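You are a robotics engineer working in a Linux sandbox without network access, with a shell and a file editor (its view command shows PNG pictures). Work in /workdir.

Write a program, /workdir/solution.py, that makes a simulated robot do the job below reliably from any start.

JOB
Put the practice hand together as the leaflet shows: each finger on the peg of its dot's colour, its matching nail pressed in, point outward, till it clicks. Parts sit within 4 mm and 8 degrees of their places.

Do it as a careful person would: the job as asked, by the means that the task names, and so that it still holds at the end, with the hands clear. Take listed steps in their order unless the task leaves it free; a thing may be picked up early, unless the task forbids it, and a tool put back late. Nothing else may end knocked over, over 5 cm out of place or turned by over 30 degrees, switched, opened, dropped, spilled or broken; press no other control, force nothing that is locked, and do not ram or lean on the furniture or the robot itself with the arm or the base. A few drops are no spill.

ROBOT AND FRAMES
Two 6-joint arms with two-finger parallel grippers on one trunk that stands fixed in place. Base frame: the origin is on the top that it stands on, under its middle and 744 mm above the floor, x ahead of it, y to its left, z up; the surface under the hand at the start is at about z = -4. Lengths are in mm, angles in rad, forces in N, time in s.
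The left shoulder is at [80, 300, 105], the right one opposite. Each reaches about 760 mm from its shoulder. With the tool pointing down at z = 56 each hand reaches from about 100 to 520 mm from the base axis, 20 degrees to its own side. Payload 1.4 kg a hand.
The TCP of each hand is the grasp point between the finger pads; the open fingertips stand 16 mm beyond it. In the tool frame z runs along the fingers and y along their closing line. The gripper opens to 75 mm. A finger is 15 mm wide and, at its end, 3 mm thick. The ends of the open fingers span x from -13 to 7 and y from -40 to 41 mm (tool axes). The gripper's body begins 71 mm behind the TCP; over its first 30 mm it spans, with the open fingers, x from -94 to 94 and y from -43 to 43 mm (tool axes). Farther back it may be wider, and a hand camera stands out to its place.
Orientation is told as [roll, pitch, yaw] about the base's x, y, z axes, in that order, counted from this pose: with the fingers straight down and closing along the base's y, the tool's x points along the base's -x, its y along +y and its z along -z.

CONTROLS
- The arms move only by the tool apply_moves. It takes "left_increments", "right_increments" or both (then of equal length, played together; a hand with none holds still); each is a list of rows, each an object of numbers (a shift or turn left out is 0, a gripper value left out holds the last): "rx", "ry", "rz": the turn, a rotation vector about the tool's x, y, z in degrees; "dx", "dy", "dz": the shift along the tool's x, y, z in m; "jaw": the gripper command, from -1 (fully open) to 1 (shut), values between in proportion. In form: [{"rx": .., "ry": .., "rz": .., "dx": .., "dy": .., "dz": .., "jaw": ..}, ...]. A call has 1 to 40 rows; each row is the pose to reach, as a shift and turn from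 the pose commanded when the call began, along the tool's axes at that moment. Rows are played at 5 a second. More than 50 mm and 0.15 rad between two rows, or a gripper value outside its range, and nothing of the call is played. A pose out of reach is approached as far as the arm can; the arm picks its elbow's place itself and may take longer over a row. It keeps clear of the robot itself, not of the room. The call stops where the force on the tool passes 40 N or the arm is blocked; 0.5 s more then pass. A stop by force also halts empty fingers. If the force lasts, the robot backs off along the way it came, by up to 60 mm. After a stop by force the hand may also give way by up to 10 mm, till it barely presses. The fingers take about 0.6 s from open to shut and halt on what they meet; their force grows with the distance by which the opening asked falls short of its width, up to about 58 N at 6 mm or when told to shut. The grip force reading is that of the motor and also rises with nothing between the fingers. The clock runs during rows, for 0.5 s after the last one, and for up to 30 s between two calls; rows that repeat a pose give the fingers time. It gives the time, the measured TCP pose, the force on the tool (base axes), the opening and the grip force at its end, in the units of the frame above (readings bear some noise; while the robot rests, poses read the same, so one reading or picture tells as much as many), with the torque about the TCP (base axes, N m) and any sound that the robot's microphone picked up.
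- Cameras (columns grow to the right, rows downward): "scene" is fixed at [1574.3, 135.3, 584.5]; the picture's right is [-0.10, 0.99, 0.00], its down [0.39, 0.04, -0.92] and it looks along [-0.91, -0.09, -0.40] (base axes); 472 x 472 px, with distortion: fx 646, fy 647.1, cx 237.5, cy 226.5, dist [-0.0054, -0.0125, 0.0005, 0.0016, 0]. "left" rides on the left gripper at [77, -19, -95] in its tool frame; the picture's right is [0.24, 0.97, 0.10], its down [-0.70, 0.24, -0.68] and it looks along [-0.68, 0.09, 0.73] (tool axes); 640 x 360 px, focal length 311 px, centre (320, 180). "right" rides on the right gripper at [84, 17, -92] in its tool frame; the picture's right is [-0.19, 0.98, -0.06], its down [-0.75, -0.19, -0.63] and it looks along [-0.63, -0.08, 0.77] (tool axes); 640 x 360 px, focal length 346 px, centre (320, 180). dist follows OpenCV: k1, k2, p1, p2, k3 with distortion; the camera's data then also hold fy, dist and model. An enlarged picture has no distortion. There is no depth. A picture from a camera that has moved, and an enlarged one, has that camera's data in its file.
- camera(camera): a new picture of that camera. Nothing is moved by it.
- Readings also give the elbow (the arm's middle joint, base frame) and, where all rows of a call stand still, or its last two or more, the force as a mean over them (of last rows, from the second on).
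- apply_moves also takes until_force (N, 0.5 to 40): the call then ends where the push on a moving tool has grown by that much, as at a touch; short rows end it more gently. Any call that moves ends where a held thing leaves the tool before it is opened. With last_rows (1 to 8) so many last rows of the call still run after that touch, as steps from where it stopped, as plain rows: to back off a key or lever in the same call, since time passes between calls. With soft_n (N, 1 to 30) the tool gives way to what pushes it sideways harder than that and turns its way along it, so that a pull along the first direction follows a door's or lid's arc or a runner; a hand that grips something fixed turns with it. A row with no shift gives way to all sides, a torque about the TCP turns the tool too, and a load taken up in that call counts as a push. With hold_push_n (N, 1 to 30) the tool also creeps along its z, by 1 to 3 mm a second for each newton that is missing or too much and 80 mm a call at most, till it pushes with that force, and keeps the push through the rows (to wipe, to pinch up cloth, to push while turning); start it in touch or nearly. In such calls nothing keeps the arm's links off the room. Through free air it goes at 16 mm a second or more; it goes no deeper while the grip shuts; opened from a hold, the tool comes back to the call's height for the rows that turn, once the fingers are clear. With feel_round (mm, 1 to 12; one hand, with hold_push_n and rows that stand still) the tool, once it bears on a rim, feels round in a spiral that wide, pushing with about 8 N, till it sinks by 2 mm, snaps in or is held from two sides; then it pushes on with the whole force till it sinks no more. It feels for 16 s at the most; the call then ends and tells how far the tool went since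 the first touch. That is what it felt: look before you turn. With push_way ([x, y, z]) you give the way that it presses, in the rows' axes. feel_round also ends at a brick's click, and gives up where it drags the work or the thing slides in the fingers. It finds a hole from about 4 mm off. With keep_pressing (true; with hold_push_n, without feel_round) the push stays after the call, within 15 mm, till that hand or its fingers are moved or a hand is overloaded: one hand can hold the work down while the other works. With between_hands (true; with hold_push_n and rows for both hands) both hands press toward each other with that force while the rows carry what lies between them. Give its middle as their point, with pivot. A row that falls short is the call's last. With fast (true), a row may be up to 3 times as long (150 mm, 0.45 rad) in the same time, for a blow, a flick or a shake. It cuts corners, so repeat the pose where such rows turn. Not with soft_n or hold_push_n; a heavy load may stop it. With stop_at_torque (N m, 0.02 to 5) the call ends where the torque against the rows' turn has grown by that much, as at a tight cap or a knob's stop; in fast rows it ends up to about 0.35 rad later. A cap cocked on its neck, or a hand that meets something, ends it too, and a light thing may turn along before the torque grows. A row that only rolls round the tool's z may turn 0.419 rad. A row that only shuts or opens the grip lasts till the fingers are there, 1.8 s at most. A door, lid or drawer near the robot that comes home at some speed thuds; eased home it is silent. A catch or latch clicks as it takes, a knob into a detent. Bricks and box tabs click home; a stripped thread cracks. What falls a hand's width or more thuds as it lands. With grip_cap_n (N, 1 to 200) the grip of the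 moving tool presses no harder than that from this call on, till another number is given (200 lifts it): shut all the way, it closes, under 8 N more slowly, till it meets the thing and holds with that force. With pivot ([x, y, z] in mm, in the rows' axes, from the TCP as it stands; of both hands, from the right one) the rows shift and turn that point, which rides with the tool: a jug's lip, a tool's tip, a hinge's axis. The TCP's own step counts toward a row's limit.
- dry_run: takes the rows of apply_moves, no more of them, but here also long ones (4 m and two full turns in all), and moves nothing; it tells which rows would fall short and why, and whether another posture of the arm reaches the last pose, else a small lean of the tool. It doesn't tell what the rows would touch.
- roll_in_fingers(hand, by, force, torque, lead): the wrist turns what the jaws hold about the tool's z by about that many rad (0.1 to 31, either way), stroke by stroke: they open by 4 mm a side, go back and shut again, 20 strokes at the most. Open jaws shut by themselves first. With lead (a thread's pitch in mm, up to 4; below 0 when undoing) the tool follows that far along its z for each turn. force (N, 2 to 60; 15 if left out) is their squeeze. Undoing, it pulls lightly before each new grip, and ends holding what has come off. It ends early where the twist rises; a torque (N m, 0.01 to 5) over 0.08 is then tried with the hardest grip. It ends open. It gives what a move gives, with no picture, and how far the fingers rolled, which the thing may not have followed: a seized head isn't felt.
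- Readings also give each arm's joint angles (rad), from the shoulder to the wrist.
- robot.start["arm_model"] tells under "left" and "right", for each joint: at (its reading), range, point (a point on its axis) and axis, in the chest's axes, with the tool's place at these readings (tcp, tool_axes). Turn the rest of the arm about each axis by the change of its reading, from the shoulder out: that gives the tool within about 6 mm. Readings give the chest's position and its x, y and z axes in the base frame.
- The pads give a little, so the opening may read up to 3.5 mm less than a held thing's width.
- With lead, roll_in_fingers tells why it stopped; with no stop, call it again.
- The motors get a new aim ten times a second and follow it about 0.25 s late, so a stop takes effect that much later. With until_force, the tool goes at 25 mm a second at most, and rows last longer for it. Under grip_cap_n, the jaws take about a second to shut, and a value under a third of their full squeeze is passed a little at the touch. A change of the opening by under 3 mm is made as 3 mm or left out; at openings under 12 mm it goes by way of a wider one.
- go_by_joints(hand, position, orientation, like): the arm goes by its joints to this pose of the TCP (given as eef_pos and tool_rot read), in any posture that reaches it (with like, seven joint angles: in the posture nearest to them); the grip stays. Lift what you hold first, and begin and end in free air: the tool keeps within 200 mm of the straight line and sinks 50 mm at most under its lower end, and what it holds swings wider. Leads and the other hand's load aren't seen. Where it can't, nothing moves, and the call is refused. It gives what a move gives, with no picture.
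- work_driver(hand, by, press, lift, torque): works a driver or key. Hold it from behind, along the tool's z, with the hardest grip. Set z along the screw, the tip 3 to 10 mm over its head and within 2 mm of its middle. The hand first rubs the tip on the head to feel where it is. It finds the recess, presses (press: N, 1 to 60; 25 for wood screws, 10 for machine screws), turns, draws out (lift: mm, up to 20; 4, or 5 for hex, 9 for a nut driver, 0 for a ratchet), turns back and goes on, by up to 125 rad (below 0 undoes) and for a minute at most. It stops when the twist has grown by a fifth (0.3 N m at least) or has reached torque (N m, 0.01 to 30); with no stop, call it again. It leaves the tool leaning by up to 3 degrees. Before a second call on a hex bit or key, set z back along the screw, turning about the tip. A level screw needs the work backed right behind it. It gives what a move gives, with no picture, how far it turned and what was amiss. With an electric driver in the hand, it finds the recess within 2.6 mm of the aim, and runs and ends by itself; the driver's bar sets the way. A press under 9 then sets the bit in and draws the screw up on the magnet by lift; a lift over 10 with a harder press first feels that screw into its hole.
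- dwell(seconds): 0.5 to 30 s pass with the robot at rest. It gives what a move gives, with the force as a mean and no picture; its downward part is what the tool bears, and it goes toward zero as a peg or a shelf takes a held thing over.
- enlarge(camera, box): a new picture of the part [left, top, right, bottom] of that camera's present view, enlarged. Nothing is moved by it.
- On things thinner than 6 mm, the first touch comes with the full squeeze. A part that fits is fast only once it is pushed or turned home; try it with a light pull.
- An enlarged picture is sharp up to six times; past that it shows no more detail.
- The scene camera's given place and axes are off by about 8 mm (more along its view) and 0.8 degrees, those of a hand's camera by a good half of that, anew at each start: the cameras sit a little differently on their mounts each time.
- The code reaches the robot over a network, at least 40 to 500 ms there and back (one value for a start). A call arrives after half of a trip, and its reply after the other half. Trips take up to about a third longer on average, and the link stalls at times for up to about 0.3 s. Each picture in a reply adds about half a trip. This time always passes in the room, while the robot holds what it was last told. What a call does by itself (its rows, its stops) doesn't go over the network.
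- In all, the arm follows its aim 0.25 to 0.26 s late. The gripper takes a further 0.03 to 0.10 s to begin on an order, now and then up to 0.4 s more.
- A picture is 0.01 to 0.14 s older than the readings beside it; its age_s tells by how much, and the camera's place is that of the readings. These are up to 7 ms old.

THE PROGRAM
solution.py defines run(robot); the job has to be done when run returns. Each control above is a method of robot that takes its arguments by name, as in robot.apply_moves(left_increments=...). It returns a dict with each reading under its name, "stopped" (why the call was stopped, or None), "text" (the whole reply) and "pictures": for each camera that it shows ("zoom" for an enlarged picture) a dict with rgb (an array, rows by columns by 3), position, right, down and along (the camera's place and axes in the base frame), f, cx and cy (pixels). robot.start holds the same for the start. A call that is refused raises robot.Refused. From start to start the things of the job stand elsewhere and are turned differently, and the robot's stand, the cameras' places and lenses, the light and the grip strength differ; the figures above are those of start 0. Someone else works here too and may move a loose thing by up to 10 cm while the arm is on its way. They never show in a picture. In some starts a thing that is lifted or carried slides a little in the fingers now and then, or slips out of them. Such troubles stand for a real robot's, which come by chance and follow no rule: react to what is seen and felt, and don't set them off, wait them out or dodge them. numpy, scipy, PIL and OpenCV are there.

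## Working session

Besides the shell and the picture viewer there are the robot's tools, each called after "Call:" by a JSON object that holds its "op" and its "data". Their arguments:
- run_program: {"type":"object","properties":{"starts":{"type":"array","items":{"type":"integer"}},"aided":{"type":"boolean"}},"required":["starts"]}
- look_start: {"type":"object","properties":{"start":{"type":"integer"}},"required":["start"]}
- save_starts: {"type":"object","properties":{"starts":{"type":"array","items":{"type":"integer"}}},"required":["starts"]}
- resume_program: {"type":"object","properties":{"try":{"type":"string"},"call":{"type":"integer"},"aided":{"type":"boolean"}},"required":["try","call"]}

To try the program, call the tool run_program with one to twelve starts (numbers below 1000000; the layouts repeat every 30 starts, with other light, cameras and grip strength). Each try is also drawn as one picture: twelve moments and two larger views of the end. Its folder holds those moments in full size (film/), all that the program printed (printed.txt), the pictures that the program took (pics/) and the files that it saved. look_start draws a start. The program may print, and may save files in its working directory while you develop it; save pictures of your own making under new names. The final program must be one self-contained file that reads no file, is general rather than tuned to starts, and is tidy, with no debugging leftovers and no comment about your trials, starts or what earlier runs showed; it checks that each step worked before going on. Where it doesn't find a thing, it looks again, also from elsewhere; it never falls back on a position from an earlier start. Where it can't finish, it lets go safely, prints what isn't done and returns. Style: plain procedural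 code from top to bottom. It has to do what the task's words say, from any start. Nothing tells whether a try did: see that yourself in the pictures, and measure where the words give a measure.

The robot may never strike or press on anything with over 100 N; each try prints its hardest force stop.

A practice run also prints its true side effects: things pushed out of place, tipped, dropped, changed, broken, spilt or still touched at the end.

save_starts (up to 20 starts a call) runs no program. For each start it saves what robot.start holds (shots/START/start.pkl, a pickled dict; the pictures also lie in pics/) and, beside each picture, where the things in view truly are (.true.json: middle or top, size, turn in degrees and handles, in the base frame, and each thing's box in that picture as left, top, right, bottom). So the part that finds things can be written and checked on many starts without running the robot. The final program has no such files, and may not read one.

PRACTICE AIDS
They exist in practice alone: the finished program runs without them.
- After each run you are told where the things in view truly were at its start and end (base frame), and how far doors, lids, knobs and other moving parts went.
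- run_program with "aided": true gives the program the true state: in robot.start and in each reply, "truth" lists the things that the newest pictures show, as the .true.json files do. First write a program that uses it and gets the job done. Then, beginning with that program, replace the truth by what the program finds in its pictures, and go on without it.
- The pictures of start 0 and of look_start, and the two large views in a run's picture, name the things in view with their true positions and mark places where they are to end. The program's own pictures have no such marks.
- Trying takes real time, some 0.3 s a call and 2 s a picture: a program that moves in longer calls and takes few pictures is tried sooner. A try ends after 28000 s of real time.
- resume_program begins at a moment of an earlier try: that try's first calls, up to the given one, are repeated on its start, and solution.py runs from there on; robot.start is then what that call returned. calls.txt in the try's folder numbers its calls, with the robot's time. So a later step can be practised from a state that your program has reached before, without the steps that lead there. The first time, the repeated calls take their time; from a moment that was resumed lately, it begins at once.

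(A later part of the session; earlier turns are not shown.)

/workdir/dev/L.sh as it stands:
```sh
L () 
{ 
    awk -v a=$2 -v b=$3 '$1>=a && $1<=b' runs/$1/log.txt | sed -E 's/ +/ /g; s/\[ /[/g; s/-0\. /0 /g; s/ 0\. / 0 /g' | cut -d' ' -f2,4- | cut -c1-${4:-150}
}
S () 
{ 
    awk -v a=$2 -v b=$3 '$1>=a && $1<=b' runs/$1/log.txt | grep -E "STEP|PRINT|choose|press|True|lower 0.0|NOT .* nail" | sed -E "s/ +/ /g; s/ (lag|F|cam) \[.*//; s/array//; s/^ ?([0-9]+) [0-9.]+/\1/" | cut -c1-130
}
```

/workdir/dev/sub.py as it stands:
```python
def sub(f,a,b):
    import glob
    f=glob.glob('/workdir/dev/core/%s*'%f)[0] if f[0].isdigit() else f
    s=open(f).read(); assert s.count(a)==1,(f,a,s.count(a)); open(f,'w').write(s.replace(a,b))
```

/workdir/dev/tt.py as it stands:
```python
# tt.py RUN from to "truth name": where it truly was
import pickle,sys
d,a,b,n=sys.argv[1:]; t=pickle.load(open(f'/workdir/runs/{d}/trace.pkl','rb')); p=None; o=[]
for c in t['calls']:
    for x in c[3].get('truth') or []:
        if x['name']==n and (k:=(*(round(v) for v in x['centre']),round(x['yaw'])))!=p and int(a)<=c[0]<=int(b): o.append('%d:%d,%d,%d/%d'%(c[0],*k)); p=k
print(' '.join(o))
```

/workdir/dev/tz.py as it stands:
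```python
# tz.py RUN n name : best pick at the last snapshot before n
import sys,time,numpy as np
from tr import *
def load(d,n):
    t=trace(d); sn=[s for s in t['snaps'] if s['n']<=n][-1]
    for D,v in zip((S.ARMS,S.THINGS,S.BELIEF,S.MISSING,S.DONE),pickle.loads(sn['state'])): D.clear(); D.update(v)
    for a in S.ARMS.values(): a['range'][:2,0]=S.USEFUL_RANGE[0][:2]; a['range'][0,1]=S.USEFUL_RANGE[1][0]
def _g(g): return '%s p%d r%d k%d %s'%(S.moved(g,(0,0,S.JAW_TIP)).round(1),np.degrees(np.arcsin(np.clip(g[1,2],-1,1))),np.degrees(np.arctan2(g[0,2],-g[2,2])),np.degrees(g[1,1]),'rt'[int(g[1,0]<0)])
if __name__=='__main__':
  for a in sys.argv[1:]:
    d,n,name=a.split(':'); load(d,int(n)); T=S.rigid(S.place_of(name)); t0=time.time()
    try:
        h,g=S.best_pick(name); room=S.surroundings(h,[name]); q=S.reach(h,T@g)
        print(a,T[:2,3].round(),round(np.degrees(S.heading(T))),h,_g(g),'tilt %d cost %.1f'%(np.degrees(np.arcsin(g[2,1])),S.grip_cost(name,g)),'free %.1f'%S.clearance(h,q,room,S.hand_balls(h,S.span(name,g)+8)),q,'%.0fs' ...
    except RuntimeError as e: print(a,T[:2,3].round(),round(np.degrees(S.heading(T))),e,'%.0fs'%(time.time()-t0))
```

```bash
cd /workdir; cat dev/core/80_work.py dev/core/90_run.py
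```

```text
# ---------------------------------------------------------------- picking up and setting down

IN_JAWS = [.2, .1, .2, .005, .005, .005]  # how far a held part creeps between two looks
ON_PEG = {4: 7, 11: 2.5, 18: 1.5}  # N -> mm: a finger that stays higher at this push stands on top of its peg


def aim(hand, tool):
    q = reach(hand, tool, 0.015)
    if q is None:
        raise RuntimeError("a place is out of the %s arm's reach" % hand)
    return q


def approach(robot, hand, goal):
    """Go to hover over a pose."""
    TRIED.append(goal)
    travel(robot, hand, aim(hand, at(z=HOVER) @ goal))
    ARMS[hand]['way_out'] = HOVER * UP


def close_in(robot, hand, goal, distances, within=np.inf):
    """Come straight toward a pose in steps, each making up for what the joints lagged in the last.

    The last step is repeated till the jaws' tips are within so many mm in x, y and z.
    """
    arm = ARMS[hand]
    for distance in distances + distances[-1:] * 4:
        tool = at(*distance * unit(arm['way_out'])) @ goal
        play(robot, hand, between(hand, arm['command'], aim(hand, tool) + arm['lag'], 10))
        arm['lag'] = np.clip(0.4 * arm['lag'] + 0.6 * (arm['command'] - arm['q']), -0.025, 0.025)
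        error = np.linalg.norm(moved(place_of(hand) - tool, (0, 0, JAW_TIP)) / within)
        if distance == distances[-1] and error < 1:
            return
    if error > 3:
        raise RuntimeError('something is in the way of the %s hand' % hand)


def press(robot, hand, goal, place, force):
    """Push straight down at a place, with the tool at a pose. Gives how far off that place it stays."""
    arm, q = ARMS[hand], aim(hand, goal)
    lean = force * weight_torque(*true_skeleton(hand, q)[1:], place) / STIFFNESS
    steps = between(hand, arm['command'], q + arm['lag'] + lean, 3 + force / 4)
    play(robot, hand, steps + steps[-1:])
    return moved(place_of(hand) @ np.linalg.inv(goal), place) - place


def withdraw(robot, hand):
    """Back straight out, the way that the hand has come in."""
    arm = ARMS[hand]
    way = HOVER * UP if arm['way_out'] is None else arm['way_out']
    steps = (reach(hand, at(*shift) @ place_of(hand), 0.01) for shift in np.linspace(8 * unit(way), way, 6))
    steps = [q + LAG for q in itertools.takewhile(lambda q: q is not None, steps)]
    arm.update(way_out=None, lag=LAG)
    if steps:
        play(robot, hand, between(hand, arm['command'], steps[0], 12) + steps[1:])
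    take_command(robot, hand)


def grip_on(name):
    return np.linalg.inv(local_pose(name))


def check_hold(robot, hand, name):
    """Measure how a part sits in the jaws, in which it may have slid or rolled."""
    view, before = close_view(robot, hand, outline_of(name)), outline_of(name)
    loosen(name, IN_JAWS)
    if not measure(view, [name], least=0.7) or abs(outline_of(name) - before).max() > 1.5:
        if not choose(sharpen(view), name, places_in_jaws(name)):
            miss(name, 'the %s does not show in the jaws')


def grasp(robot, hand, name, grip, doubt, within):
    """From close by: look at a part, close in on it, and shut the jaws."""
    seated = stands_in_seat(name)
    for distances, tolerance in (((HOVER - 10, 24, 18), np.inf), ((9, 4, 0), within)):
        loosen(name, doubt)
        if not measure(close_view(robot, hand, outline_of(name)), [name], least=min(enough(name), 0.6)):
            miss(name)
        if stands_in_seat(name) and not seated:
            raise RuntimeError('the %s stands in its seat already' % name)
        close_in(robot, hand, rigid(place_of(name)) @ grip, distances, tolerance)
    set_jaws(robot, hand, 0)
    if ARMS[hand]['opening'] < EMPTY:
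        miss(name, 'the jaws have missed the %s')
    put(name, hand, np.linalg.solve(place_of(hand), rigid(place_of(name))), [1, 1, 1, .1, .05, .05])


def pick(robot, name, hand, grip):
    set_jaws(robot, hand, span(name, grip) + 8)
    approach(robot, hand, rigid(place_of(name)) @ grip)
    grasp(robot, hand, name, grip, [1.5, 1.5, 0, 0, 0, .03], (1.4, 1.4, 0.6) if name.endswith('nail') else 1.8)
    withdraw(robot, hand)
    check_hold(robot, hand, name)


def set_down(robot, name, hand, spot):
    approach(robot, hand, spot @ grip_on(name))
    if name not in MISSING:
        check_hold(robot, hand, name)
    goal, opening = spot @ grip_on(name), ARMS[hand]['opening']
    close_in(robot, hand, goal, (16, 7, 2), 2.5)
    press(robot, hand, goal, goal[:3, 3], 1)
    set_jaws(robot, hand, opening + 9)
    put(name, None, spot, [2, 2, .3, .02, .02, .05])
    withdraw(robot, hand)
    if not measure(close_view(robot, hand, outline_of(name)), [name], least=0.75):
        miss(name)


def put_aside(robot, name, hand):
    """Lay a held part on the bare table, as nearly upright as the grip allows."""
    grip, upright = grip_on(name), lies(name, None)[0]
    x, y, z = (upright @ grip)[:3, 2]
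    for share in np.linspace(0, 1, 9):
        lie = turn(0, -share * np.arcsin(y)) @ turn(1, share * np.arctan2(x, -z)) @ upright
        balls = placed(lie @ grip, hand_balls(hand, span(name, grip) + 8))
        sole = moved(lie, skin_of(name) * size_of(name))[:, 2].min()
        fall = max(sole - (balls[:, 2] - balls[:, 3]).min() + 1, 0)
        spot = free_spot(name, at(z=fall - sole) @ lie, [(hand, grip)]) if fall < 6 or share == 1 else None
        if spot is not None:
            return set_down(robot, name, hand, spot)
    raise RuntimeError('there is no room to set the %s down' % name)


def hand_over(robot, name, giver, catch, spot):
    taker = other_hand(giver)
    set_jaws(robot, taker, span(name, catch) + 8)
    travel(robot, giver, aim(giver, spot @ grip_on(name)))
    check_hold(robot, giver, name)
    if not side_by_side(name, giver, grip_on(name), catch):
        raise RuntimeError('the %s has slid in the jaws' % name)
    goal = rigid(place_of(name)) @ catch
    go(robot, taker, aim(taker, goal @ at(z=-STAND_OFF)))
    ARMS[taker]['way_out'] = -STAND_OFF * goal[:3, 2]
    close_in(robot, taker, goal, (60, HOVER))
    grasp(robot, taker, name, catch, [1.5, 1.5, 1.5, .02, .02, .02], 0.9)
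    set_jaws(robot, giver, ARMS[giver]['opening'] + 10)
    ARMS[taker]['way_out'], ARMS[giver]['way_out'] = None, -STAND_OFF * place_of(giver)[:3, 2]
    withdraw(robot, giver)
    check_hold(robot, taker, name)


def change_grip(robot, name, hand, goals):
    """Get a held part nearer to one of some holds: set it down upright, or give it to the other hand."""
    grip, taker = grip_on(name), other_hand(hand)
    for holds in [[(hand, grip), goal] for goal in goals] + [[(hand, grip)]] if grip[2, 2] < -0.5 else []:
        spot = free_spot(name, lies(name, None)[0], holds)
        if spot is not None:
            return set_down(robot, name, hand, spot)
    room = surroundings(taker)
    offers = sorted(catches(name), key=lambda catch: min(seating(name, taker, catch, room), grip_cost(name, catch) + 2))
    for catch in itertools.islice((catch for catch in offers if side_by_side(name, hand, grip, catch)), 6):
        spot = meeting(hand, grip, catch)
        if spot is not None:
            return hand_over(robot, name, hand, catch, spot)
    return put_aside(robot, name, hand)


# ---------------------------------------------------------------- fitting

def seat_error(name):
    """How far a part is shifted and turned from its seat."""
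    if THINGS[name]['parent'] in HANDS:
        return np.full(6, np.inf)
    return abs(untwist(np.linalg.solve(seat_pose(name), rigid(place_of(name)))))


def stands_in_seat(name):
    return (seat_error(name) < [3, 3.5, 9, .35, .3, .15]).all()


def sits_home(name):
    return (seat_error(name) < [2.5, 2.5, 2.2, .1, .1, .1]).all()


def clicks():
    return SOUNDS.count('snap') - SOUNDS.count('pop')


def look_at_board(robot, hand, name):
    """Measure a part together with the board and all on it, which may have been nudged."""
    for other in {name, *riders('board')}:
        play_in_seat = [.2, .2, .1, .002, .02, .01] if 'finger' in other else [.1, .1, .1, .005, .005, .005]
        loosen(other, {None: [1, 1, 0, 0, 0, .01], hand: IN_JAWS}.get(THINGS[other]['parent'], play_in_seat))
    view = close_view(robot, hand, np.vstack([outline_of(name), seat_pose(name)[:3, 3]]))
    seen = measure(view, dict.fromkeys([name] + riders('board')))
    if seat_of(name)[0] not in seen:
        MISSING.setdefault('board', 0)
        miss(seat_of(name)[0])
    if name not in seen and name != held_by(hand):
        miss(name)


def press_in(robot, hand, name, goal):
    """Press a held part harder and harder till it is down or, if it is a nail, till it clicks. Then ease off.

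    A nail that has been pressed may be wedged in its slot, so it is left there even if it stays high.
    """
    nail, before, seat = name.endswith('nail'), clicks(), seat_pose(name)[:3, 3]
    for force in (0, 4, 11, 18, 24, 29, 34):
        x, y, height = press(robot, hand, goal, seat, force)
        beside = force == 0 and height > 3 and np.hypot(x, y) > 1.8 if nail else height > ON_PEG.get(force, np.inf)
        if beside:
            raise RuntimeError('the %s has not gone into its seat' % name)
        home = clicks() > before if nail else force > 4 and height < 0.5
        if home or force >= 18 and height > 3:
            break
    if press(robot, hand, goal, seat, 2)[2] > max(height, 0) + 3 and clicks() == before:
        raise RuntimeError('the %s has come out of its seat' % name)


def leave_in_seat(robot, hand, name):
    """Let go of a part and see that it is home. A nail must have clicked."""
    nail = name.endswith('nail')
    set_jaws(robot, hand, ARMS[hand]['opening'] + (8 if nail else 4.5))
    put(name, *seat_of(name), [.7, .7, 1, .02, .03, .03])
    withdraw(robot, hand)
    set_jaws(robot, hand, 50)
    look_at_board(robot, hand, name)
    if not (clicks() > sum(part.endswith('nail') for part in DONE) if nail else sits_home(name)):
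        raise RuntimeError('the %s is not home yet' % name)
    DONE.add(name)
    TRIED.clear()


def insert(robot, name, hand):
    goal = seat_pose(name) @ grip_on(name)
    rim = size_of(name) * (TAB_LENGTH if name.endswith('nail') else PEG_HEIGHT)
    stray = at(*CHANCE.normal(0, min(0.25 * tries(goal), 1), 2))
    approach(robot, hand, goal)
    check_hold(robot, hand, name)
    for heights, within in (((rim + 16, rim + 10), np.inf), ((rim + 6, rim + 3, rim + 1), (0.6, 0.6, 3))):
        look_at_board(robot, hand, name)
        goal = stray @ seat_pose(name) @ grip_on(name)
        close_in(robot, hand, goal, heights, within)
    press_in(robot, hand, name, goal)
    leave_in_seat(robot, hand, name)


def push_home(robot, name, hand, grip):
    """Take a fresh hold of a part that stands in its seat but is not home, and press it in."""
    set_jaws(robot, hand, 50)
    approach(robot, hand, seat_pose(name) @ grip)
    look_at_board(robot, hand, name)
    set_jaws(robot, hand, span(name, grip) + (8 if name.endswith('nail') else 4))
    grasp(robot, hand, name, grip, IN_JAWS, (0.8, 0.8, 0.6))
    press_in(robot, hand, name, seat_pose(name) @ grip_on(name))
    leave_in_seat(robot, hand, name)
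# ---------------------------------------------------------------- the job

PATIENCE = 60  # for each part: a step uses one of it, a step that goes wrong four


def recover(robot):
    """After a step went wrong: note what has slipped out of the hands, and back them out."""
    for hand, arm in ARMS.items():
        name = held_by(hand)
        if name and arm['opening'] < EMPTY:
            put(name, None, at(*place_of(name)[:2, 3]), ON_TABLE)
            MISSING.setdefault(name, 0)
        if arm['halted'] or arm['way_out'] is not None:
            withdraw(robot, hand)
        take_command(robot, hand)


def attempt(robot, step, *arguments):
    """Take a step, and tell whether it worked."""
    try:
        recover(robot)
        step(robot, *arguments)
    except (RuntimeError, robot.Refused) as setback:
        print(setback)
        return False
    return True


def persist(robot, step):
    return any(attempt(robot, step) for _ in range(4))


def advance(robot, name):
    """Take the next step that brings a part nearer to its seat."""
    for hand in HANDS:
        if held_by(hand) in MISSING or held_by(hand) not in (None, name):
            return put_aside(robot, held_by(hand), hand)
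    for needed in ('board', seat_of(name)[0], name):
        if needed in MISSING:
            return look_for(robot, needed)
    hand, (holds, detour) = THINGS[name]['parent'], seatings(name)
    if stands_in_seat(name):
        return push_home(robot, name, *holds[0])
    if hand not in HANDS:
        return pick(robot, name, *best_pick(name))
    if seating(name, hand, grip_on(name), surroundings(hand)) < detour + 0.7:
        return insert(robot, name, hand)
    return change_grip(robot, name, hand, holds)


def inspect(robot):
    """Look the finished hand over, and take back what does not show in its seat."""
    for name in PARTS:
        loosen(name, [.5, .5, 1.5, .02, .02, .02] if name.endswith('finger') else IN_JAWS)
    middle = np.mean([seat_pose(name)[:3, 3] for name in PARTS], axis=0)
    unseen, BELIEF['unseen'][:] = set(PARTS), 1
    for distance in (230, 260, 300):
        if unseen:
            unseen -= set(look_around(robot, nearest_hand(middle), middle, distance, ['board'] + PARTS))
    DONE.difference_update(name for name in PARTS if name in unseen or not sits_home(name))


def assemble(robot):
    """Fit the parts in the leaflet's order, each till it is done or the patience with it ends."""
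    patience = dict.fromkeys(PARTS, PATIENCE)
    while len(DONE) < len(PARTS):
        name = next(part for part in PARTS if part not in DONE)
        if patience[name] <= 0:
            return False
        patience[name] -= 1 if attempt(robot, advance, name) else 4
        DONE.difference_update([part for part in DONE if not stands_in_seat(part)])
    return True


def stand_back(robot):
    for hand in HANDS:
        if held_by(hand):
            put_aside(robot, held_by(hand), hand)
    for hand in HANDS:
        park(robot, hand)


def run(robot):
    begin_belief()
    read_arms(robot.start)
    if persist(robot, raise_arms) and persist(robot, survey):
        for _ in range(3):
            if not assemble(robot) or attempt(robot, inspect) and len(DONE) == len(PARTS):
                break
    if not persist(robot, stand_back):
        print('Not done: the hands are not clear.')
    if len(DONE) < len(PARTS):
        print('Not done:', ', '.join(name for name in PARTS if name not in DONE))
    else:
        print('The practice hand is together.')
```

```bash
cd /workdir/dev; python3 - <<'E'
from sub import sub
sub('60', "6 * finger * max(tilt", "9 * finger * max(tilt")
sub('90', "except (RuntimeError, robot.Refused) as setback:", "except (RuntimeError, ValueError, robot.Refused) as setback:")
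E
python3 tz.py "024_start123:299:purple finger" "024_start120:404:purple finger" "023_start90:91:teal finger" 2>&1 | tail -20
```

```text
024_start123:299:purple finger [ 678. -242.] -176 right [ 0.4  2.4 10.5] p39 r-38 k-28 t tilt 10 cost 6.9 free 0.7 [ 0.26  1.11  0.49  0.99 -0.82 -1.06] 2s
024_start120:404:purple finger [ 703. -186.] 18 right [ -3.1 -35.3  10.5] p-39 r38 k28 r tilt 10 cost 7.8 free 0.6 [ 0.25  1.14  0.45  0.78 -0.64 -0.88] 2s
023_start90:91:teal finger [ 728. -113.] 114 right [-0.1  6.8  9.3] p-50 r-7 k-14 r tilt 10 cost 8.0 free 1.5 [ 0.25  1.13  0.49  0.58  0.06 -0.24] 1s
```

```bash
cd /workdir; cat dev/mk.py; cat dev/t_dev.py | head -80; cat dev/sum.sh
```

```text
import sys, glob
def source(tail=()):
    parts=[open(f).read().strip('\n') for f in sorted(glob.glob('/workdir/dev/core/*.py'))+['/workdir/dev/'+t for t in tail]]
    return '\n\n\n'.join(parts)+'\n'
def load(tail=()):
    import types
    open('/tmp/sol.py','w').write(source(tail))
    m=types.ModuleType('sol'); exec(compile(source(tail),'/tmp/sol.py','exec'),m.__dict__); return m
if __name__=='__main__':
    open('/workdir/solution.py','w').write(source(sys.argv[1:]))
_close_in,_press,_run,_print,_choose=close_in,press,run,print,choose
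def print(*a): log('PRINT',*a)
def err(hand,goal,h=0):
    T=place_of(hand); return (moved(T,(0,0,14))-moved(goal,(0,0,14))-h).round(1),d6(np.linalg.inv(goal)@T)[3:].round(1)
def close_in(robot,hand,goal,heights,*w):
    n=_REC['n']; a=ARMS[hand]; h=heights[-1]
    try: _close_in(robot,hand,goal,heights,*w)
    finally: log('  lower %.1f'%h,'+%d'%(_REC['n']-n-len(heights)),*err(hand,goal,h*unit(a['way_out'])),'lag',((a['command']-a['q'])*1000).round())
def press(robot,hand,goal,place,force):
    z=_press(robot,hand,goal,place,force); r=_REC['calls'][-1][3]; n=held_by(hand)
    log('  press',force,'%.1f'%z[2],*err(hand,goal),'F',r.get(hand+'_wrist_force'),r[hand+'_grip_width'],r.get('heard') or '','rel',d6(np.linalg.inv(seat_pose(n))@rigid(place_of(n))).round(1) if n else ''); return z
def _g(g): return '%s p%d r%d k%d %s'%(moved(g,(0,0,JAW_TIP)).round(1),np.degrees(np.arcsin(np.clip(g[1,2],-1,1))),np.degrees(np.arctan2(g[0,2],-g[2,2])),np.degrees(g[1,1]),'rt'[int(g[1,0]<0)])
def choose(v,name,*a):
    if held_by(v['hand'])!=name: return _choose(v,name,*a)
    _snap('choose',v,name); r=_choose(v,name,*a); log('  choose',name,r,_g(grip_on(name))); return r
def _wrap(k,show):
    f=globals()[k]
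    def g(robot,*a):
        _REC['snaps'].append(dict(n=_REC['n'],kind='plan',args=(k,)+a,state=pickle.dumps((ARMS,THINGS,BELIEF,MISSING,DONE))))
        log('STEP',k,*show(*a)); return f(robot,*a)
    globals()[k]=g
_wrap('pick',lambda n,h,g:(n,h,_g(g),THINGS[n]['parent']))
_wrap('insert',lambda n,h:(n,h,_g(grip_on(n))))
_wrap('push_home',lambda n,h,g:(n,h,seat_error(n)))
_wrap('set_down',lambda n,h,s:(n,h,_g(grip_on(n)),d6(s).round()))
_wrap('hand_over',lambda n,h,c,s:(n,h,_g(grip_on(n)),'->',_g(c),s[:3,3].round()))
_wrap('look_for',lambda n:(n,MISSING[n]))
_wrap('inspect',lambda:())
_leave_in_seat=leave_in_seat
def leave_in_seat(robot,hand,name):
    _leave_in_seat(robot,hand,name); log('SEATED' if name in DONE else 'stands',name,d6(np.linalg.inv(seat_of(name)[1])@local_pose(name)).round(1),clicks())
def run(robot):
    t=time.time()
    try: _run(_Rec(robot))
    except Exception: log('CRASH',traceback.format_exc()); _print('CRASH')
    log('END %.0f s'%(time.time()-t)); _print(len(DONE),'done',_REC['n'],'calls %.0f s'%(time.time()-t)); _save()
for d in "$@"; do echo "== $d $(grep STEP runs/$d/log.txt | awk '{k=substr($5,1,1) substr($6,1,1); s=($4=="pick")?toupper(substr($7,1,1)):($4=="hand_over")?"h":($4=="look_for")?"?":($4=="push_home")?"v":($4=="set_down")?"_":($4=="insert")?"i":"I"; if(k!=p && $4!="look_for"){printf " %s:",k;p=k}; printf "%s",s}')"; grep -E "PRINT|TEXT|CRASH|NOT" runs/$d/log.txt | grep -v -E "heard: snap'|is together" | sed -E "s/ +/ /g; s, cam .*,," | cut -c1-${W:-130} | head -${N:-12}; done
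```

```bash
cd /workdir; cp -r dev/core dev/core_v6; python3 dev/mk.py t_rec.py t_dev.py; python3 -c "import ast;ast.parse(open('solution.py').read())"; wc solution.py
```

```text
 1829 11601 89732 solution.py
```

Call:
{"op": "run_program", "data": {"starts": [153,160,162,173,180,151,154,155,158,164], "aided": true}}

```text
start 153: the program ran to its end; ended at 578 s after 498 calls; force stops 0; side effects: none; picture: runs/025_start153/film.png
truly, at the start (base frame, mm): practice hand board middle [375.0, -111.0, 22.0], turned -13.0 degrees; practice thumb middle [552.0, -222.0, 7.0], turned 123.0 degrees; practice index finger middle [518.0, 117.0, 7.0], turned 27.0 degrees; practice middle finger middle [510.0, 3.0, 7.0], turned 73.0 degrees; practice ring finger middle [587.0, -119.0, 7.0], turned 57.0 degrees; practice little finger middle [677.0, -226.0, 7.0], turned -176.0 degrees; red false nail middle [183.0, -77.0, 14.0], turned -168.0 degrees; yellow false nail middle [197.0, -144.0, 14.0], turned -168.0 degrees; teal false nail middle [169.0, -9.0, 14.0], turned -168.0 degrees; blue false nail middle [146.0, -120.0, 14.0], turned -168.0 degrees; purple false nail middle [132.0, -52.0, 14.0], turned -168.0 degrees; leaflet middle [424.0, -371.0, 121.0], turned 173.0 degrees; nail holder middle [162.0, -86.0, 6.0], turned -168.0 degrees
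truly, at the end (base frame, mm): practice hand board middle [376.0, -111.0, 22.0], turned -13.0 degrees; practice thumb middle [637.0, -175.0, 7.0], turned 118.0 degrees; practice index finger middle [398.0, -150.0, 18.0], turned 5.0 degrees; practice middle finger middle [367.0, -154.0, 18.0], turned -8.0 degrees; practice ring finger middle [338.0, -141.0, 18.0], turned -22.0 degrees; practice little finger middle [725.0, -226.0, 7.0], turned -175.0 degrees; red false nail middle [183.0, -77.0, 14.0], turned -168.0 degrees; yellow false nail middle [197.0, -144.0, 14.0], turned -168.0 degrees; teal false nail middle [169.0, -9.0, 14.0], turned -168.0 degrees; blue false nail middle [146.0, -120.0, 14.0], turned -168.0 degrees; purple false nail middle [132.0, -52.0, 14.0], turned -168.0 degrees; leaflet middle [424.0, -371.0, 121.0], turned 173.0 degrees
3 done 498 calls 716 s

start 160: the program ran to its end; ended at 889 s after 810 calls; force stops 0; side effects: none; picture: runs/025_start160/film.png
truly, at the start (base frame, mm): practice hand board middle [409.0, -70.0, 22.0], turned 138.0 degrees; practice thumb middle [117.0, 38.0, 6.0], turned 17.0 degrees; practice middle finger middle [290.0, 78.0, 6.0], turned 171.0 degrees; practice ring finger middle [230.0, 179.0, 6.0], turned -176.0 degrees; practice little finger middle [352.0, 122.0, 6.0], turned 43.0 degrees; red false nail middle [560.0, -232.0, 14.0], turned -71.0 degrees; yellow false nail middle [630.0, -209.0, 14.0], turned -71.0 degrees; teal false nail middle [490.0, -256.0, 14.0], turned -71.0 degrees; blue false nail middle [610.0, -266.0, 14.0], turned -71.0 degrees; purple false nail middle [540.0, -290.0, 14.0], turned -71.0 degrees; nail holder middle [572.0, -254.0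, 5.0], turned -71.0 degrees; leaflet middle [587.0, 97.0, 120.0], turned -44.0 degrees
truly, at the end (base frame, mm): practice hand board middle [352.0, -108.0, 22.0], turned 138.0 degrees; practice thumb middle [290.0, -86.0, 18.0], turned -170.0 degrees; practice index finger middle [352.0, -60.0, 18.0], turned 157.0 degrees; practice middle finger middle [383.0, -71.0, 18.0], turned 144.0 degrees; practice ring finger middle [404.0, -99.0, 18.0], turned 127.0 degrees; practice little finger middle [412.0, -133.0, 18.0], turned 113.0 degrees; red false nail middle [285.0, -57.0, 20.0], turned -170.0 degrees; yellow false nail middle [367.0, -24.0, 20.0], turned 157.0 degrees; teal false nail middle [410.0, -35.0, 21.0], turned 143.0 degrees; blue false nail middle [437.0, -74.0, 21.0], turned 128.0 degrees; purple false nail middle [441.0, -121.0, 20.0], turned 113.0 degrees; nail holder middle [572.0, -254.0, 5.0], turned -72.0 degrees
10 done 810 calls 1168 s

start 162: the program ran to its end; ended at 1057 s after 1089 calls; force stops 0; side effects: none; picture: runs/025_start162/film.png
truly, at the start (base frame, mm): practice hand board middle [254.0, -229.0, 25.0], turned -176.0 degrees; practice thumb middle [293.0, -66.0, 9.0], turned 92.0 degrees; practice index finger middle [237.0, 105.0, 9.0], turned 52.0 degrees; practice middle finger middle [459.0, 43.0, 9.0], turned 80.0 degrees; practice ring finger middle [413.0, -149.0, 9.0], turned -179.0 degrees; practice little finger middle [308.0, 4.0, 9.0], turned -113.0 degrees; red false nail middle [241.0, -453.0, 17.0], turned -94.0 degrees; yellow false nail middle [313.0, -458.0, 17.0], turned -94.0 degrees; teal false nail middle [169.0, -448.0, 17.0], turned -94.0 degrees; blue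 false nail middle [274.0, -502.0, 17.0], turned -94.0 degrees; purple false nail middle [202.0, -497.0, 17.0], turned -94.0 degrees; nail holder middle [244.0, -477.0, 8.0], turned -94.0 degrees
truly, at the end (base frame, mm): practice hand board middle [254.0, -229.0, 25.0], turned -176.0 degrees; practice thumb middle [196.0, -258.0, 21.0], turned -124.0 degrees; practice index finger middle [219.0, -198.0, 21.0], turned -157.0 degrees; practice middle finger middle [250.0, -183.0, 21.0], turned -172.0 degrees; practice ring finger middle [282.0, -187.0, 21.0], turned 175.0 degrees; practice little finger middle [311.0, -205.0, 21.0], turned 159.0 degrees; red false nail middle [228.0, -487.0, 17.0], turned -92.0 degrees; yellow false nail middle [300.0, -489.0, 17.0], turned -92.0 degrees; teal false nail middle [244.0, -139.0, 23.0], turned -172.0 degrees; blue false nail middle [262.0, -535.0, 17.0], turned -91.0 degrees; leaflet middle [578.0, -234.0, 139.0], turned -91.0 degrees; nail holder middle [231.0, -511.0, 8.0], turned -92.0 degrees
6 done 1089 calls 1346 s

start 173: the program ran to its end; ended at 992 s after 744 calls; force stops 0; side effects: none; picture: runs/025_start173/film.png
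truly, at the start (base frame, mm): practice hand board middle [264.0, 108.0, 16.0], turned -95.0 degrees; practice thumb middle [3.0, 111.0, 0.0], turned -177.0 degrees; practice index finger middle [190.0, 360.0, 0.0], turned -170.0 degrees; practice middle finger middle [258.0, 278.0, 0.0], turned -21.0 degrees; practice ring finger middle [196.0, 500.0, 0.0], turned 68.0 degrees; practice little finger middle [87.0, 59.0, 0.0], turned -2.0 degrees; red false nail middle [320.0, -87.0, 8.0], turned -74.0 degrees; yellow false nail middle [387.0, -68.0, 8.0], turned -74.0 degrees; teal false nail middle [253.0, -105.0, 8.0], turned -74.0 degrees; blue false nail middle [366.0, -121.0, 8.0], turned -74.0 degrees; purple false nail middle [299.0, -140.0, 8.0], turned -74.0 degrees; nail holder middle [330.0, -107.0, -1.0], turned -74.0 degrees; leaflet middle [556.0, 91.0, 113.0], turned -88.0 degrees
truly, at the end (base frame, mm): practice hand board middle [264.0, 108.0, 16.0], turned -95.0 degrees; practice thumb middle [283.0, 48.0, 12.0], turned -43.0 degrees; practice index finger middle [228.0, 80.0, 12.0], turned -77.0 degrees; practice middle finger middle [219.0, 112.0, 12.0], turned -91.0 degrees; practice ring finger middle [228.0, 141.0, 12.0], turned -104.0 degrees; practice little finger middle [249.0, 167.0, 12.0], turned -120.0 degrees; red false nail middle [263.0, 28.0, 13.0], turned -43.0 degrees; yellow false nail middle [193.0, 72.0, 13.0], turned -76.0 degrees; teal false nail middle [176.0, 113.0, 13.0], turned -91.0 degrees; blue false nail middle [190.0, 151.0, 13.0], turned -103.0 degrees; purple false nail middle [223.0, 182.0, 13.0], turned -121.0 degrees; nail holder middle [330.0, -109.0, -1.0], turned -74.0 degrees
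10 done 744 calls 1181 s

start 180: the program ran to its end; ended at 321 s after 264 calls; force stops 0; side effects: none; picture: runs/025_start180/film.png
truly, at the start (base frame, mm): practice hand board middle [409.0, 93.0, 21.0], turned 30.0 degrees; practice thumb middle [602.0, -81.0, 5.0], turned 118.0 degrees; practice index finger middle [396.0, -149.0, 5.0], turned 17.0 degrees; practice middle finger middle [763.0, -98.0, 5.0], turned 114.0 degrees; practice ring finger middle [588.0, -211.0, 5.0], turned -71.0 degrees; practice little finger middle [715.0, -202.0, 5.0], turned 18.0 degrees; red false nail middle [174.0, -19.0, 13.0], turned 173.0 degrees; yellow false nail middle [165.0, -87.0, 13.0], turned 173.0 degrees; teal false nail middle [182.0, 48.0, 13.0], turned 173.0 degrees; blue false nail middle [126.0, -48.0, 13.0], turned 173.0 degrees; purple false nail middle [134.0, 20.0, 13.0], turned 173.0 degrees; leaflet middle [444.0, -374.0, 123.0], turned 175.0 degrees; nail holder middle [151.0, -21.0, 4.0], turned 173.0 degrees
truly, at the end (base frame, mm): practice hand board middle [409.0, 93.0, 21.0], turned 30.0 degrees; practice thumb middle [602.0, -81.0, 5.0], turned 118.0 degrees; practice index finger middle [396.0, -149.0, 5.0], turned 17.0 degrees; practice middle finger middle [762.0, -55.0, 5.0], turned -179.0 degrees; practice ring finger middle [588.0, -211.0, 5.0], turned -71.0 degrees; practice little finger middle [715.0, -202.0, 5.0], turned 18.0 degrees; red false nail middle [174.0, -19.0, 13.0], turned 173.0 degrees; yellow false nail middle [165.0, -87.0, 13.0], turned 173.0 degrees; teal false nail middle [182.0, 48.0, 13.0], turned 173.0 degrees; blue false nail middle [126.0, -48.0, 13.0], turned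 173.0 degrees; purple false nail middle [134.0, 20.0, 13.0], turned 173.0 degrees; leaflet middle [444.0, -374.0, 123.0], turned 175.0 degrees
0 done 264 calls 388 s

start 151: the program ran to its end; ended at 752 s after 674 calls; force stops 0; side effects: none; picture: runs/025_start151/film.png
truly, at the start (base frame, mm): practice hand board middle [323.0, 25.0, 24.0], turned -92.0 degrees; practice thumb middle [188.0, 319.0, 9.0], turned 69.0 degrees; practice index finger middle [315.0, 185.0, 9.0], turned 72.0 degrees; practice middle finger middle [372.0, 407.0, 9.0], turned 89.0 degrees; practice ring finger middle [360.0, 289.0, 9.0], turned 36.0 degrees; practice little finger middle [180.0, 185.0, 9.0], turned -107.0 degrees; red false nail middle [303.0, -202.0, 16.0], turned -130.0 degrees; yellow false nail middle [356.0, -247.0, 16.0], turned -130.0 degrees; teal false nail middle [251.0, -158.0, 16.0], turned -130.0 degrees; blue false nail middle [301.0, -259.0, 16.0], turned -130.0 degrees; purple false nail middle [248.0, -214.0, 16.0], turned -130.0 degrees; nail holder middle [292.0, -222.0, 8.0], turned -130.0 degrees; leaflet middle [584.0, -81.0, 127.0], turned -88.0 degrees
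truly, at the end (base frame, mm): practice hand board middle [323.0, 25.0, 24.0], turned -92.0 degrees; practice thumb middle [344.0, -33.0, 20.0], turned -41.0 degrees; practice index finger middle [289.0, -4.0, 20.0], turned -74.0 degrees; practice middle finger middle [278.0, 26.0, 20.0], turned -87.0 degrees; practice ring finger middle [285.0, 56.0, 20.0], turned -100.0 degrees; practice little finger middle [305.0, 83.0, 20.0], turned -118.0 degrees; red false nail middle [326.0, -54.0, 22.0], turned -40.0 degrees; yellow false nail middle [254.0, -13.0, 22.0], turned -75.0 degrees; teal false nail middle [236.0, 24.0, 22.0], turned -87.0 degrees; blue false nail middle [247.0, 63.0, 22.0], turned -101.0 degrees; purple false nail middle [279.0, 97.0, 22.0], turned -117.0 degrees; nail holder middle [290.0, -220.0, 8.0], turned -130.0 degrees
10 done 674 calls 987 s

start 154: the program ran to its end; ended at 559 s after 599 calls; force stops 0; side effects: none; picture: runs/025_start154/film.png
truly, at the start (base frame, mm): practice hand board middle [311.0, -25.0, 18.0], turned -88.0 degrees; practice thumb middle [120.0, 206.0, 1.0], turned 124.0 degrees; practice index finger middle [452.0, 256.0, 1.0], turned 160.0 degrees; practice middle finger middle [202.0, 315.0, 1.0], turned -95.0 degrees; practice ring finger middle [344.0, 143.0, 1.0], turned 37.0 degrees; practice little finger middle [479.0, 166.0, 1.0], turned 30.0 degrees; red false nail middle [341.0, -229.0, 9.0], turned -92.0 degrees; yellow false nail middle [413.0, -231.0, 9.0], turned -92.0 degrees; teal false nail middle [268.0, -226.0, 9.0], turned -92.0 degrees; blue false nail middle [375.0, -277.0, 9.0], turned -92.0 degrees; purple false nail middle [303.0, -275.0,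 9.0], turned -92.0 degrees; nail holder middle [344.0, -252.0, 0.0], turned -92.0 degrees; leaflet middle [639.0, 7.0, 127.0], turned -90.0 degrees
truly, at the end (base frame, mm): practice hand board middle [311.0, -25.0, 18.0], turned -88.0 degrees; practice thumb middle [337.0, -84.0, 14.0], turned -37.0 degrees; practice index finger middle [278.0, -58.0, 14.0], turned -70.0 degrees; practice middle finger middle [264.0, -27.0, 13.0], turned -85.0 degrees; practice ring finger middle [270.0, 5.0, 14.0], turned -97.0 degrees; practice little finger middle [288.0, 35.0, 14.0], turned -114.0 degrees; red false nail middle [320.0, -107.0, 15.0], turned -37.0 degrees; yellow false nail middle [242.0, -71.0, 15.0], turned -70.0 degrees; teal false nail middle [220.0, -31.0, 15.0], turned -84.0 degrees; blue false nail middle [229.0, 11.0, 15.0], turned -97.0 degrees; purple false nail middle [260.0, 47.0, 15.0], turned -115.0 degrees; nail holder middle [342.0, -253.0, 0.0], turned -92.0 degrees
10 done 599 calls 809 s

start 155: the program ran to its end; ended at 650 s after 666 calls; force stops 0; side effects: none; picture: runs/025_start155/film.png
truly, at the start (base frame, mm): practice hand board middle [382.0, -114.0, 17.0], turned -106.0 degrees; practice thumb middle [170.0, -80.0, 1.0], turned 39.0 degrees; practice index finger middle [328.0, 141.0, 1.0], turned -97.0 degrees; practice middle finger middle [502.0, 126.0, 1.0], turned -78.0 degrees; practice ring finger middle [230.0, 15.0, 1.0], turned 23.0 degrees; practice little finger middle [349.0, 206.0, 1.0], turned 17.0 degrees; red false nail middle [382.0, -288.0, 8.0], turned -121.0 degrees; yellow false nail middle [443.0, -325.0, 8.0], turned -121.0 degrees; blue false nail middle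 [389.0, -346.0, 8.0], turned -121.0 degrees; purple false nail middle [328.0, -309.0, 8.0], turned -121.0 degrees; nail holder middle [374.0, -310.0, 0.0], turned -121.0 degrees; leaflet middle [623.0, -174.0, 117.0], turned -96.0 degrees
truly, at the end (base frame, mm): practice hand board middle [382.0, -115.0, 17.0], turned -106.0 degrees; practice thumb middle [389.0, -178.0, 13.0], turned -55.0 degrees; practice index finger middle [341.0, -136.0, 13.0], turned -88.0 degrees; practice middle finger middle [337.0, -103.0, 13.0], turned -100.0 degrees; practice ring finger middle [353.0, -74.0, 13.0], turned -115.0 degrees; practice little finger middle [379.0, -53.0, 13.0], turned -131.0 degrees; yellow false nail middle [303.0, -137.0, 14.0], turned -87.0 degrees; teal false nail middle [294.0, -96.0, 14.0], turned -100.0 degrees; blue false nail middle [317.0, -57.0, 14.0], turned -116.0 degrees; nail holder middle [371.0, -310.0, 0.0], turned -122.0 degrees; leaflet middle [623.0, -174.0, 117.0], turned -96.0 degrees
10 done 666 calls 864 s

start 158: the program ran to its end; ended at 955 s after 610 calls; force stops 0; side effects: none; picture: runs/025_start158/film.png
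truly, at the start (base frame, mm): practice hand board middle [382.0, -48.0, 23.0], turned -86.0 degrees; practice thumb middle [217.0, -213.0, 6.0], turned -16.0 degrees; practice index finger middle [255.0, 186.0, 6.0], turned -94.0 degrees; practice middle finger middle [530.0, -32.0, 6.0], turned 10.0 degrees; practice ring finger middle [382.0, 313.0, 6.0], turned -149.0 degrees; practice little finger middle [350.0, 181.0, 6.0], turned 2.0 degrees; red false nail middle [436.0, -277.0, 14.0], turned -101.0 degrees; yellow false nail middle [512.0, -291.0, 14.0], turned -101.0 degrees; teal false nail middle [361.0, -262.0, 14.0], turned -101.0 degrees; blue false nail middle [465.0, -333.0, 14.0], turned -101.0 degrees; purple false nail middle [389.0, -319.0, 14.0], turned -101.0 degrees; nail holder middle [436.0, -302.0, 5.0], turned -101.0 degrees; leaflet middle [654.0, -74.0, 121.0], turned -86.0 degrees
truly, at the end (base frame, mm): practice hand board middle [382.0, -48.0, 23.0], turned -86.0 degrees; practice thumb middle [413.0, -111.0, 19.0], turned -32.0 degrees; practice index finger middle [348.0, -84.0, 19.0], turned -69.0 degrees; practice middle finger middle [332.0, -53.0, 19.0], turned -80.0 degrees; practice ring finger middle [337.0, -18.0, 19.0], turned -95.0 degrees; practice little finger middle [356.0, 13.0, 19.0], turned -112.0 degrees; red false nail middle [397.0, -136.0, 21.0], turned -33.0 degrees; yellow false nail middle [310.0, -99.0, 21.0], turned -68.0 degrees; teal false nail middle [286.0, -60.0, 21.0], turned -81.0 degrees; blue false nail middle [295.0, -15.0, 21.0], turned -95.0 degrees; purple false nail middle [325.0, 26.0, 21.0], turned -112.0 degrees; nail holder middle [435.0, -304.0, 5.0], turned -101.0 degrees
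10 done 610 calls 1158 s

start 164: the program ran to its end; ended at 892 s after 591 calls; force stops 0; side effects: none; picture: runs/025_start164/film.png
truly, at the start (base frame, mm): practice hand board middle [317.0, 25.0, 22.0], turned -92.0 degrees; practice thumb middle [378.0, 174.0, 5.0], turned 102.0 degrees; practice index finger middle [287.0, 287.0, 5.0], turned -38.0 degrees; practice middle finger middle [273.0, 179.0, 5.0], turned 79.0 degrees; practice ring finger middle [85.0, 53.0, 5.0], turned 28.0 degrees; practice little finger middle [376.0, 340.0, 5.0], turned -140.0 degrees; yellow false nail middle [387.0, -184.0, 13.0], turned -82.0 degrees; blue false nail middle [356.0, -239.0, 13.0], turned -82.0 degrees; nail holder middle [320.0, -219.0, 4.0], turned -82.0 degrees; leaflet middle [576.0, 64.0, 131.0], turned -79.0 degrees
truly, at the end (base frame, mm): practice hand board middle [317.0, 25.0, 22.0], turned -92.0 degrees; practice thumb middle [341.0, -39.0, 17.0], turned -40.0 degrees; practice index finger middle [280.0, -8.0, 17.0], turned -73.0 degrees; practice middle finger middle [267.0, 26.0, 17.0], turned -88.0 degrees; practice ring finger middle [276.0, 61.0, 17.0], turned -102.0 degrees; practice little finger middle [298.0, 89.0, 17.0], turned -117.0 degrees; red false nail middle [321.0, -63.0, 19.0], turned -40.0 degrees; yellow false nail middle [241.0, -20.0, 19.0], turned -73.0 degrees; teal false nail middle [220.0, 25.0, 19.0], turned -88.0 degrees; blue false nail middle [233.0, 70.0, 19.0], turned -102.0 degrees; purple false nail middle [268.0, 104.0, 19.0], turned -117.0 degrees; nail holder middle [318.0, -219.0, 4.0], turned -82.0 degrees
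10 done 591 calls 1155 s
```

```bash
cd /workdir; N=25 bash dev/sum.sh 025_start153 025_start162 025_start180; N=6 bash dev/sum.sh 025_start160 025_start173 025_start151 025_start154 025_start155 025_start158 025_start164
```

```text
== 025_start153  tf:L_Ri bf:R_Ri yf:L_Ri pf:R????????????
 80 94.1 measure l puf:27 NOT purple finger
 93 110.0 measure r lel:35 NOT leaflet
 116 131.7 measure r lel:30 NOT leaflet
 140 153.1 measure l hoh:12 NOT holder
 359 420.8 PRINT the jaws have missed the purple finger
 373 431.9 measure r lel:43 NOT leaflet
 373 431.9 measure r ref:0 NOT red finger
 373 431.9 PRINT no hand can take the purple finger
 395 454.1 measure r lel:43 NOT leaflet
 395 454.1 PRINT no hand can take the purple finger
 406 464.2 measure r lel:29 NOT leaflet
 406 464.2 PRINT no hand can take the purple finger
 418 480.8 PRINT no hand can take the purple finger
 429 490.7 measure r lel:36 NOT leaflet
 429 490.7 PRINT no hand can take the purple finger
 440 500.8 measure r lel:31 NOT leaflet
 440 500.8 PRINT no hand can take the purple finger
 451 511.4 PRINT no hand can take the purple finger
 462 521.1 measure r lel:33 NOT leaflet
 462 521.1 PRINT no hand can take the purple finger
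 473 531.2 measure r lel:35 NOT leaflet
 473 531.2 PRINT no hand can take the purple finger
 485 547.8 PRINT no hand can take the purple finger
 497 564.3 measure r lel:22 NOT leaflet
 497 564.3 PRINT no hand can take the purple finger
== 025_start162  tf:Ri bf:Ri yf:Ri pf:Ri rf:L_Ri???????? tn:R??????RR?RRRRh_Ri bn:R?R???RR????R????R??R????RR??R
 431 407.1 measure r lel:33 NOT leaflet
 477 439.0 measure r lel:48 NOT leaflet
 520 479.9 measure r ten:52 NOT teal nail
 520 479.9 PRINT the teal nail is not where it was
 544 496.2 measure r bob:49 NOT board
 556 506.1 measure r bob:38 NOT board
 567 513.1 measure r tef:44 NOT teal finger
 567 513.1 measure r blf:14 NOT blue finger
 567 513.1 measure r yef:66 NOT yellow finger
 567 513.1 measure r puf:8 NOT purple finger
 567 513.1 measure r ref:40 NOT red finger
 578 520.6 measure r tef:53 NOT teal finger
 578 520.6 measure r blf:31 NOT blue finger
 578 520.6 measure r puf:50 NOT purple finger
 606 551.3 PRINT something is in the way of the right hand
 611 555.9 measure r ten:59 NOT teal nail
 611 555.9 PRINT the teal nail is not where it was
 642 592.5 PRINT something is in the way of the right hand
 659 606.4 PRINT something is in the way of the right hand
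 676 620.6 PRINT something is in the way of the right hand
 698 645.2 measure r ten:68 NOT teal nail
 778 742.8 measure r bln:45 NOT blue nail
 778 742.8 PRINT the blue nail is not where it was
 796 761.1 measure r bln:47 NOT blue nail
 796 761.1 PRINT the blue nail is not where it was
== 025_start180  tf:R?????????????
 116 144.3 PRINT the jaws have missed the teal finger
 140 162.1 PRINT no hand can take the teal finger
 151 173.5 measure r puf:1 NOT purple finger
 151 173.5 measure r ref:4 NOT red finger
 151 173.5 PRINT no hand can take the teal finger
 163 192.2 measure r puf:1 NOT purple finger
 163 192.2 measure r ref:1 NOT red finger
 163 192.2 PRINT no hand can take the teal finger
 174 204.0 measure r puf:2 NOT purple finger
 174 204.0 measure r ref:4 NOT red finger
 185 217.7 PRINT no hand can take the teal finger
 196 231.8 PRINT no hand can take the teal finger
 207 243.3 measure r blf:17 NOT blue finger
 207 243.3 PRINT no hand can take the teal finger
 218 254.1 PRINT no hand can take the teal finger
 229 265.4 measure r blf:9 NOT blue finger
 229 265.4 PRINT no hand can take the teal finger
 241 283.9 PRINT no hand can take the teal finger
 252 295.0 PRINT no hand can take the teal finger
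 263 306.0 PRINT no hand can take the teal finger
 264 320.4 PRINT Not done: teal finger, blue finger, yellow finger, purple finger, red finger, teal nail, blue nail, yellow nail, 
== 025_start160  tf:Ri?i bf:Rii yf:R_Ri pf:L_Ri rf:Ri? tn:R_Ri bn:R_Ri yn:R_Ri pn:R_RRi rn:R_Ri :I
 78 69.3 measure r hoh:18 NOT holder
 103 97.9 measure l bob:0 NOT board
 103 97.9 measure l hoh:49 NOT holder
 126 129.8 PRINT the board is not where it was
 191 197.9 PRINT the blue finger has not gone into its seat
 398 433.4 measure r bob:30 NOT board
== 025_start173  tf:Li bf:Li yf:Li pf:R_Li rf:Lii? tn:Li bn:Ri yn:Rii pn:Liv rn:Li :I
 194 221.7 measure r lel:48 NOT leaflet
 424 555.1 PRINT no free way for the left hand
 583 780.6 PRINT the yellow nail has not gone into its seat
 657 880.4 PRINT the purple nail is not home yet
== 025_start151  tf:L_?Lh_Li bf:L_Ri yf:Li pf:Li rf:L_Li?? tn:Ri bn:Ri yn:Ri pn:Ri rn:Ri :I
 119 115.6 TEXT ['stopped in row 11 (left hand): the held thing left the tool; the commanded pose is now the measured one'] stoppe
 119 115.6 PRINT the left arm stopped: stopped in row 11 (left hand): the held thing left the tool; the commanded pose is now the 
 133 123.3 measure l blf:55 NOT blue finger
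== 025_start154  tf:LLi bf:Ri yf:Li pf:L_Li rf:L_Li? tn:Ri bn:Ri yn:Ri pn:Ri rn:Ri :I
 76 46.1 measure r hoh:15 NOT holder
 110 73.3 PRINT the left arm stopped: out of reach
 319 287.7 measure l ref:38 NOT red finger
== 025_start155  tf:Li bf:Ri yf:L_Ri pf:L_Ri rf:Ri?????????? tn:Ri bn:Ri yn:Ri pn:Ri rn:Ri :I
 216 211.1 measure r yef:65 NOT yellow finger
 352 349.5 measure r tef:0 NOT teal finger
 352 349.5 measure r yef:6 NOT yellow finger
 352 349.5 measure r ref:62 NOT red finger
 374 362.2 measure r bob:6 NOT board
 385 368.7 measure r hoh:5 NOT holder
== 025_start158  tf:R_Ri bf:L_Li yf:Li pf:Li rf:Ri? tn:Ri bn:Ri yn:Ri pn:Ri rn:Ri :I
 106 174.4 measure r yef:14 NOT yellow finger
 106 174.4 measure r puf:50 NOT purple finger
 119 196.5 measure l puf:62 NOT purple finger
 215 353.1 measure l blf:67 NOT blue finger
 282 451.6 measure l yef:69 NOT yellow finger
 393 613.5 measure r bob:5 NOT board
== 025_start164  tf:L_Li bf:L_Li yf:Li pf:Li rf:Li? tn:Ri bn:Ri yn:Ri pn:Ri rn:Ri :I
```

```bash
cd /workdir; . dev/L.sh; L 025_start153 335 376 200; python3 dev/tt.py 025_start153 345 376 "practice little finger"; echo; L 025_start180 95 142 200; python3 dev/tt.py 025_start180 100 142 "practice middle finger"
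```

```text
335 press 0 2.2 [-0.1 0.9 2.1] [0.3 0.4 0 ] F [-0.6, 0.5, 1.2] 16.6 rel [0. 0.9 2.2 0.4 0.3 0 ]
336 press 4 -0.4 [-0.3 0.1 -0.4] [0.1 0 0.1] F [-0.4, 0.0, 3.2] 16.6 rel [-0.3 0.1 -0.4 0 0.1 -0.1]
337 press 11 -1.3 [-1.1 -0.6 -1.2] [0.3 -0.2 0.1] F [-0.7, 0.9, 10.1] 16.6 rel [-1.2 -0.5 -1.3 -0.2 0.3 -0.1]
338 press 2 -0.1 [-0.7 0.6 -0.1] [0.2 0 0. ] F [-1.8, -0.3, 2.0] 16.6 rel [-0.7 0.6 -0.1 0 0.2 0 ]
343 measure r yef:98 tef:99 blf:99 bob:90 cam [0.2 0.1 0.1] [-0.2 0.5 0.1 -0.2 -0.3 -0.7]
343 SEATED yellow finger [-0.2 0.5 0.1 -0.2 -0.3 -0.7] 0
343 STEP pick purple finger right [1.2 -13.9 12.2] p11 r-29 k26 r None
348 measure r puf:98 cam [-0.1 0.2 0.1] [0 2.1 0 0 0 -0.3]
351 lower 18.0 +0 [0.7 1.1 1.5] [0.1 0.1 0.1] lag [-4. -6. 14. -11. -1. 1.]
353 measure r puf:97 cam [0.1 0 0.2] [-0.3 -0.3 0 0 0 0 ]
358 lower 0.0 +2 [-0.4 1.2 -1.2] [-0.1 0.1 -0.1] lag [-4. 10. -2. -1. 4. -1.]
359 PRINT the jaws have missed the purple finger
360 STEP look_for purple finger 0
364 measure r rir:85 cam [0 0 -0.] 
373 measure r lel:43 NOT leaflet cam [0. 0 0.] [0. 0 0. 0 0 -0.]
373 measure r ref:0 NOT red finger cam [0. 0 0.] [0. 0 0. 0 0 0.]
373 find r red finger True ref:27 (None, array([618., -176., -0., 0., 0., 119.]))
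373 find r purple finger True puf:28 (None, array([724., -237., -0., -0., -0., -175.]))
373 PRINT no hand can take the purple finger
373 STEP look_for purple finger 0
375 measure r rir:93 cam [0 0 -0.] 
345:677,-226,7/-176 359:725,-226,7/-175

102 measure l bob:89 cam [0.1 -0.2 0.6] [0 -0.1 0 0 0 0 ]
102 STEP pick teal finger right [-0.1 11. 12.5] p-52 r2 k-13 r None
107 measure r tef:93 cam [0.5 1.5 0.6] [2.5 0.6 0 0 0 0.2]
110 lower 18.0 +0 [1.1 1. 0.9] [0 -0.3 -0.2] lag [1. 9. -6. 8. 4. -3.]
112 measure r tef:79 cam [-0.1 -0.3 -0.1] [0.1 -0.2 0 0. 0 0. ]
115 lower 0.0 +0 [0.5 -0.6 -0.8] [0. 0.1 0 ] lag [1. -5. 13. -7. 3. -0.]
116 PRINT the jaws have missed the teal finger
117 STEP look_for teal finger 0
120 measure r rir:97 cam [0. 0 -0.] 
129 measure r blf:100 cam [0. 0.1 0 ] [-0.1 0.1 0 0 0. 0 ]
129 measure r puf:83 cam [0.2 0.3 0.7] [5.1 -0.5 -0.1 0 0 0.6]
129 measure r ref:97 cam [-0.5 0.7 1.3] [-0.5 0.2 0.1 0 0 -0.1]
129 find r teal finger False tef:34 
129 STEP look_for teal finger 1
131 measure r rir:97 cam [0 0 -0.] 
140 measure r blf:93 cam [0.2 0.5 0 ] [0 -0.3 0 0 0 0 ]
140 measure r puf:90 cam [0.2 0.5 0.1] [-0.2 -0.2 0 0 0 0 ]
140 measure r ref:98 cam [0.1 0.2 0.2] [0. 0 0 0 0 0.]
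140 find r teal finger True tef:77 (None, array([763., -90., 0., 0., 0., -179.]))
140 PRINT no hand can take the teal finger
140 STEP look_for teal finger 0
142 measure r rir:97 cam [0 0 -0.] 
100:763,-98,5/114 116:762,-55,5/-179
```

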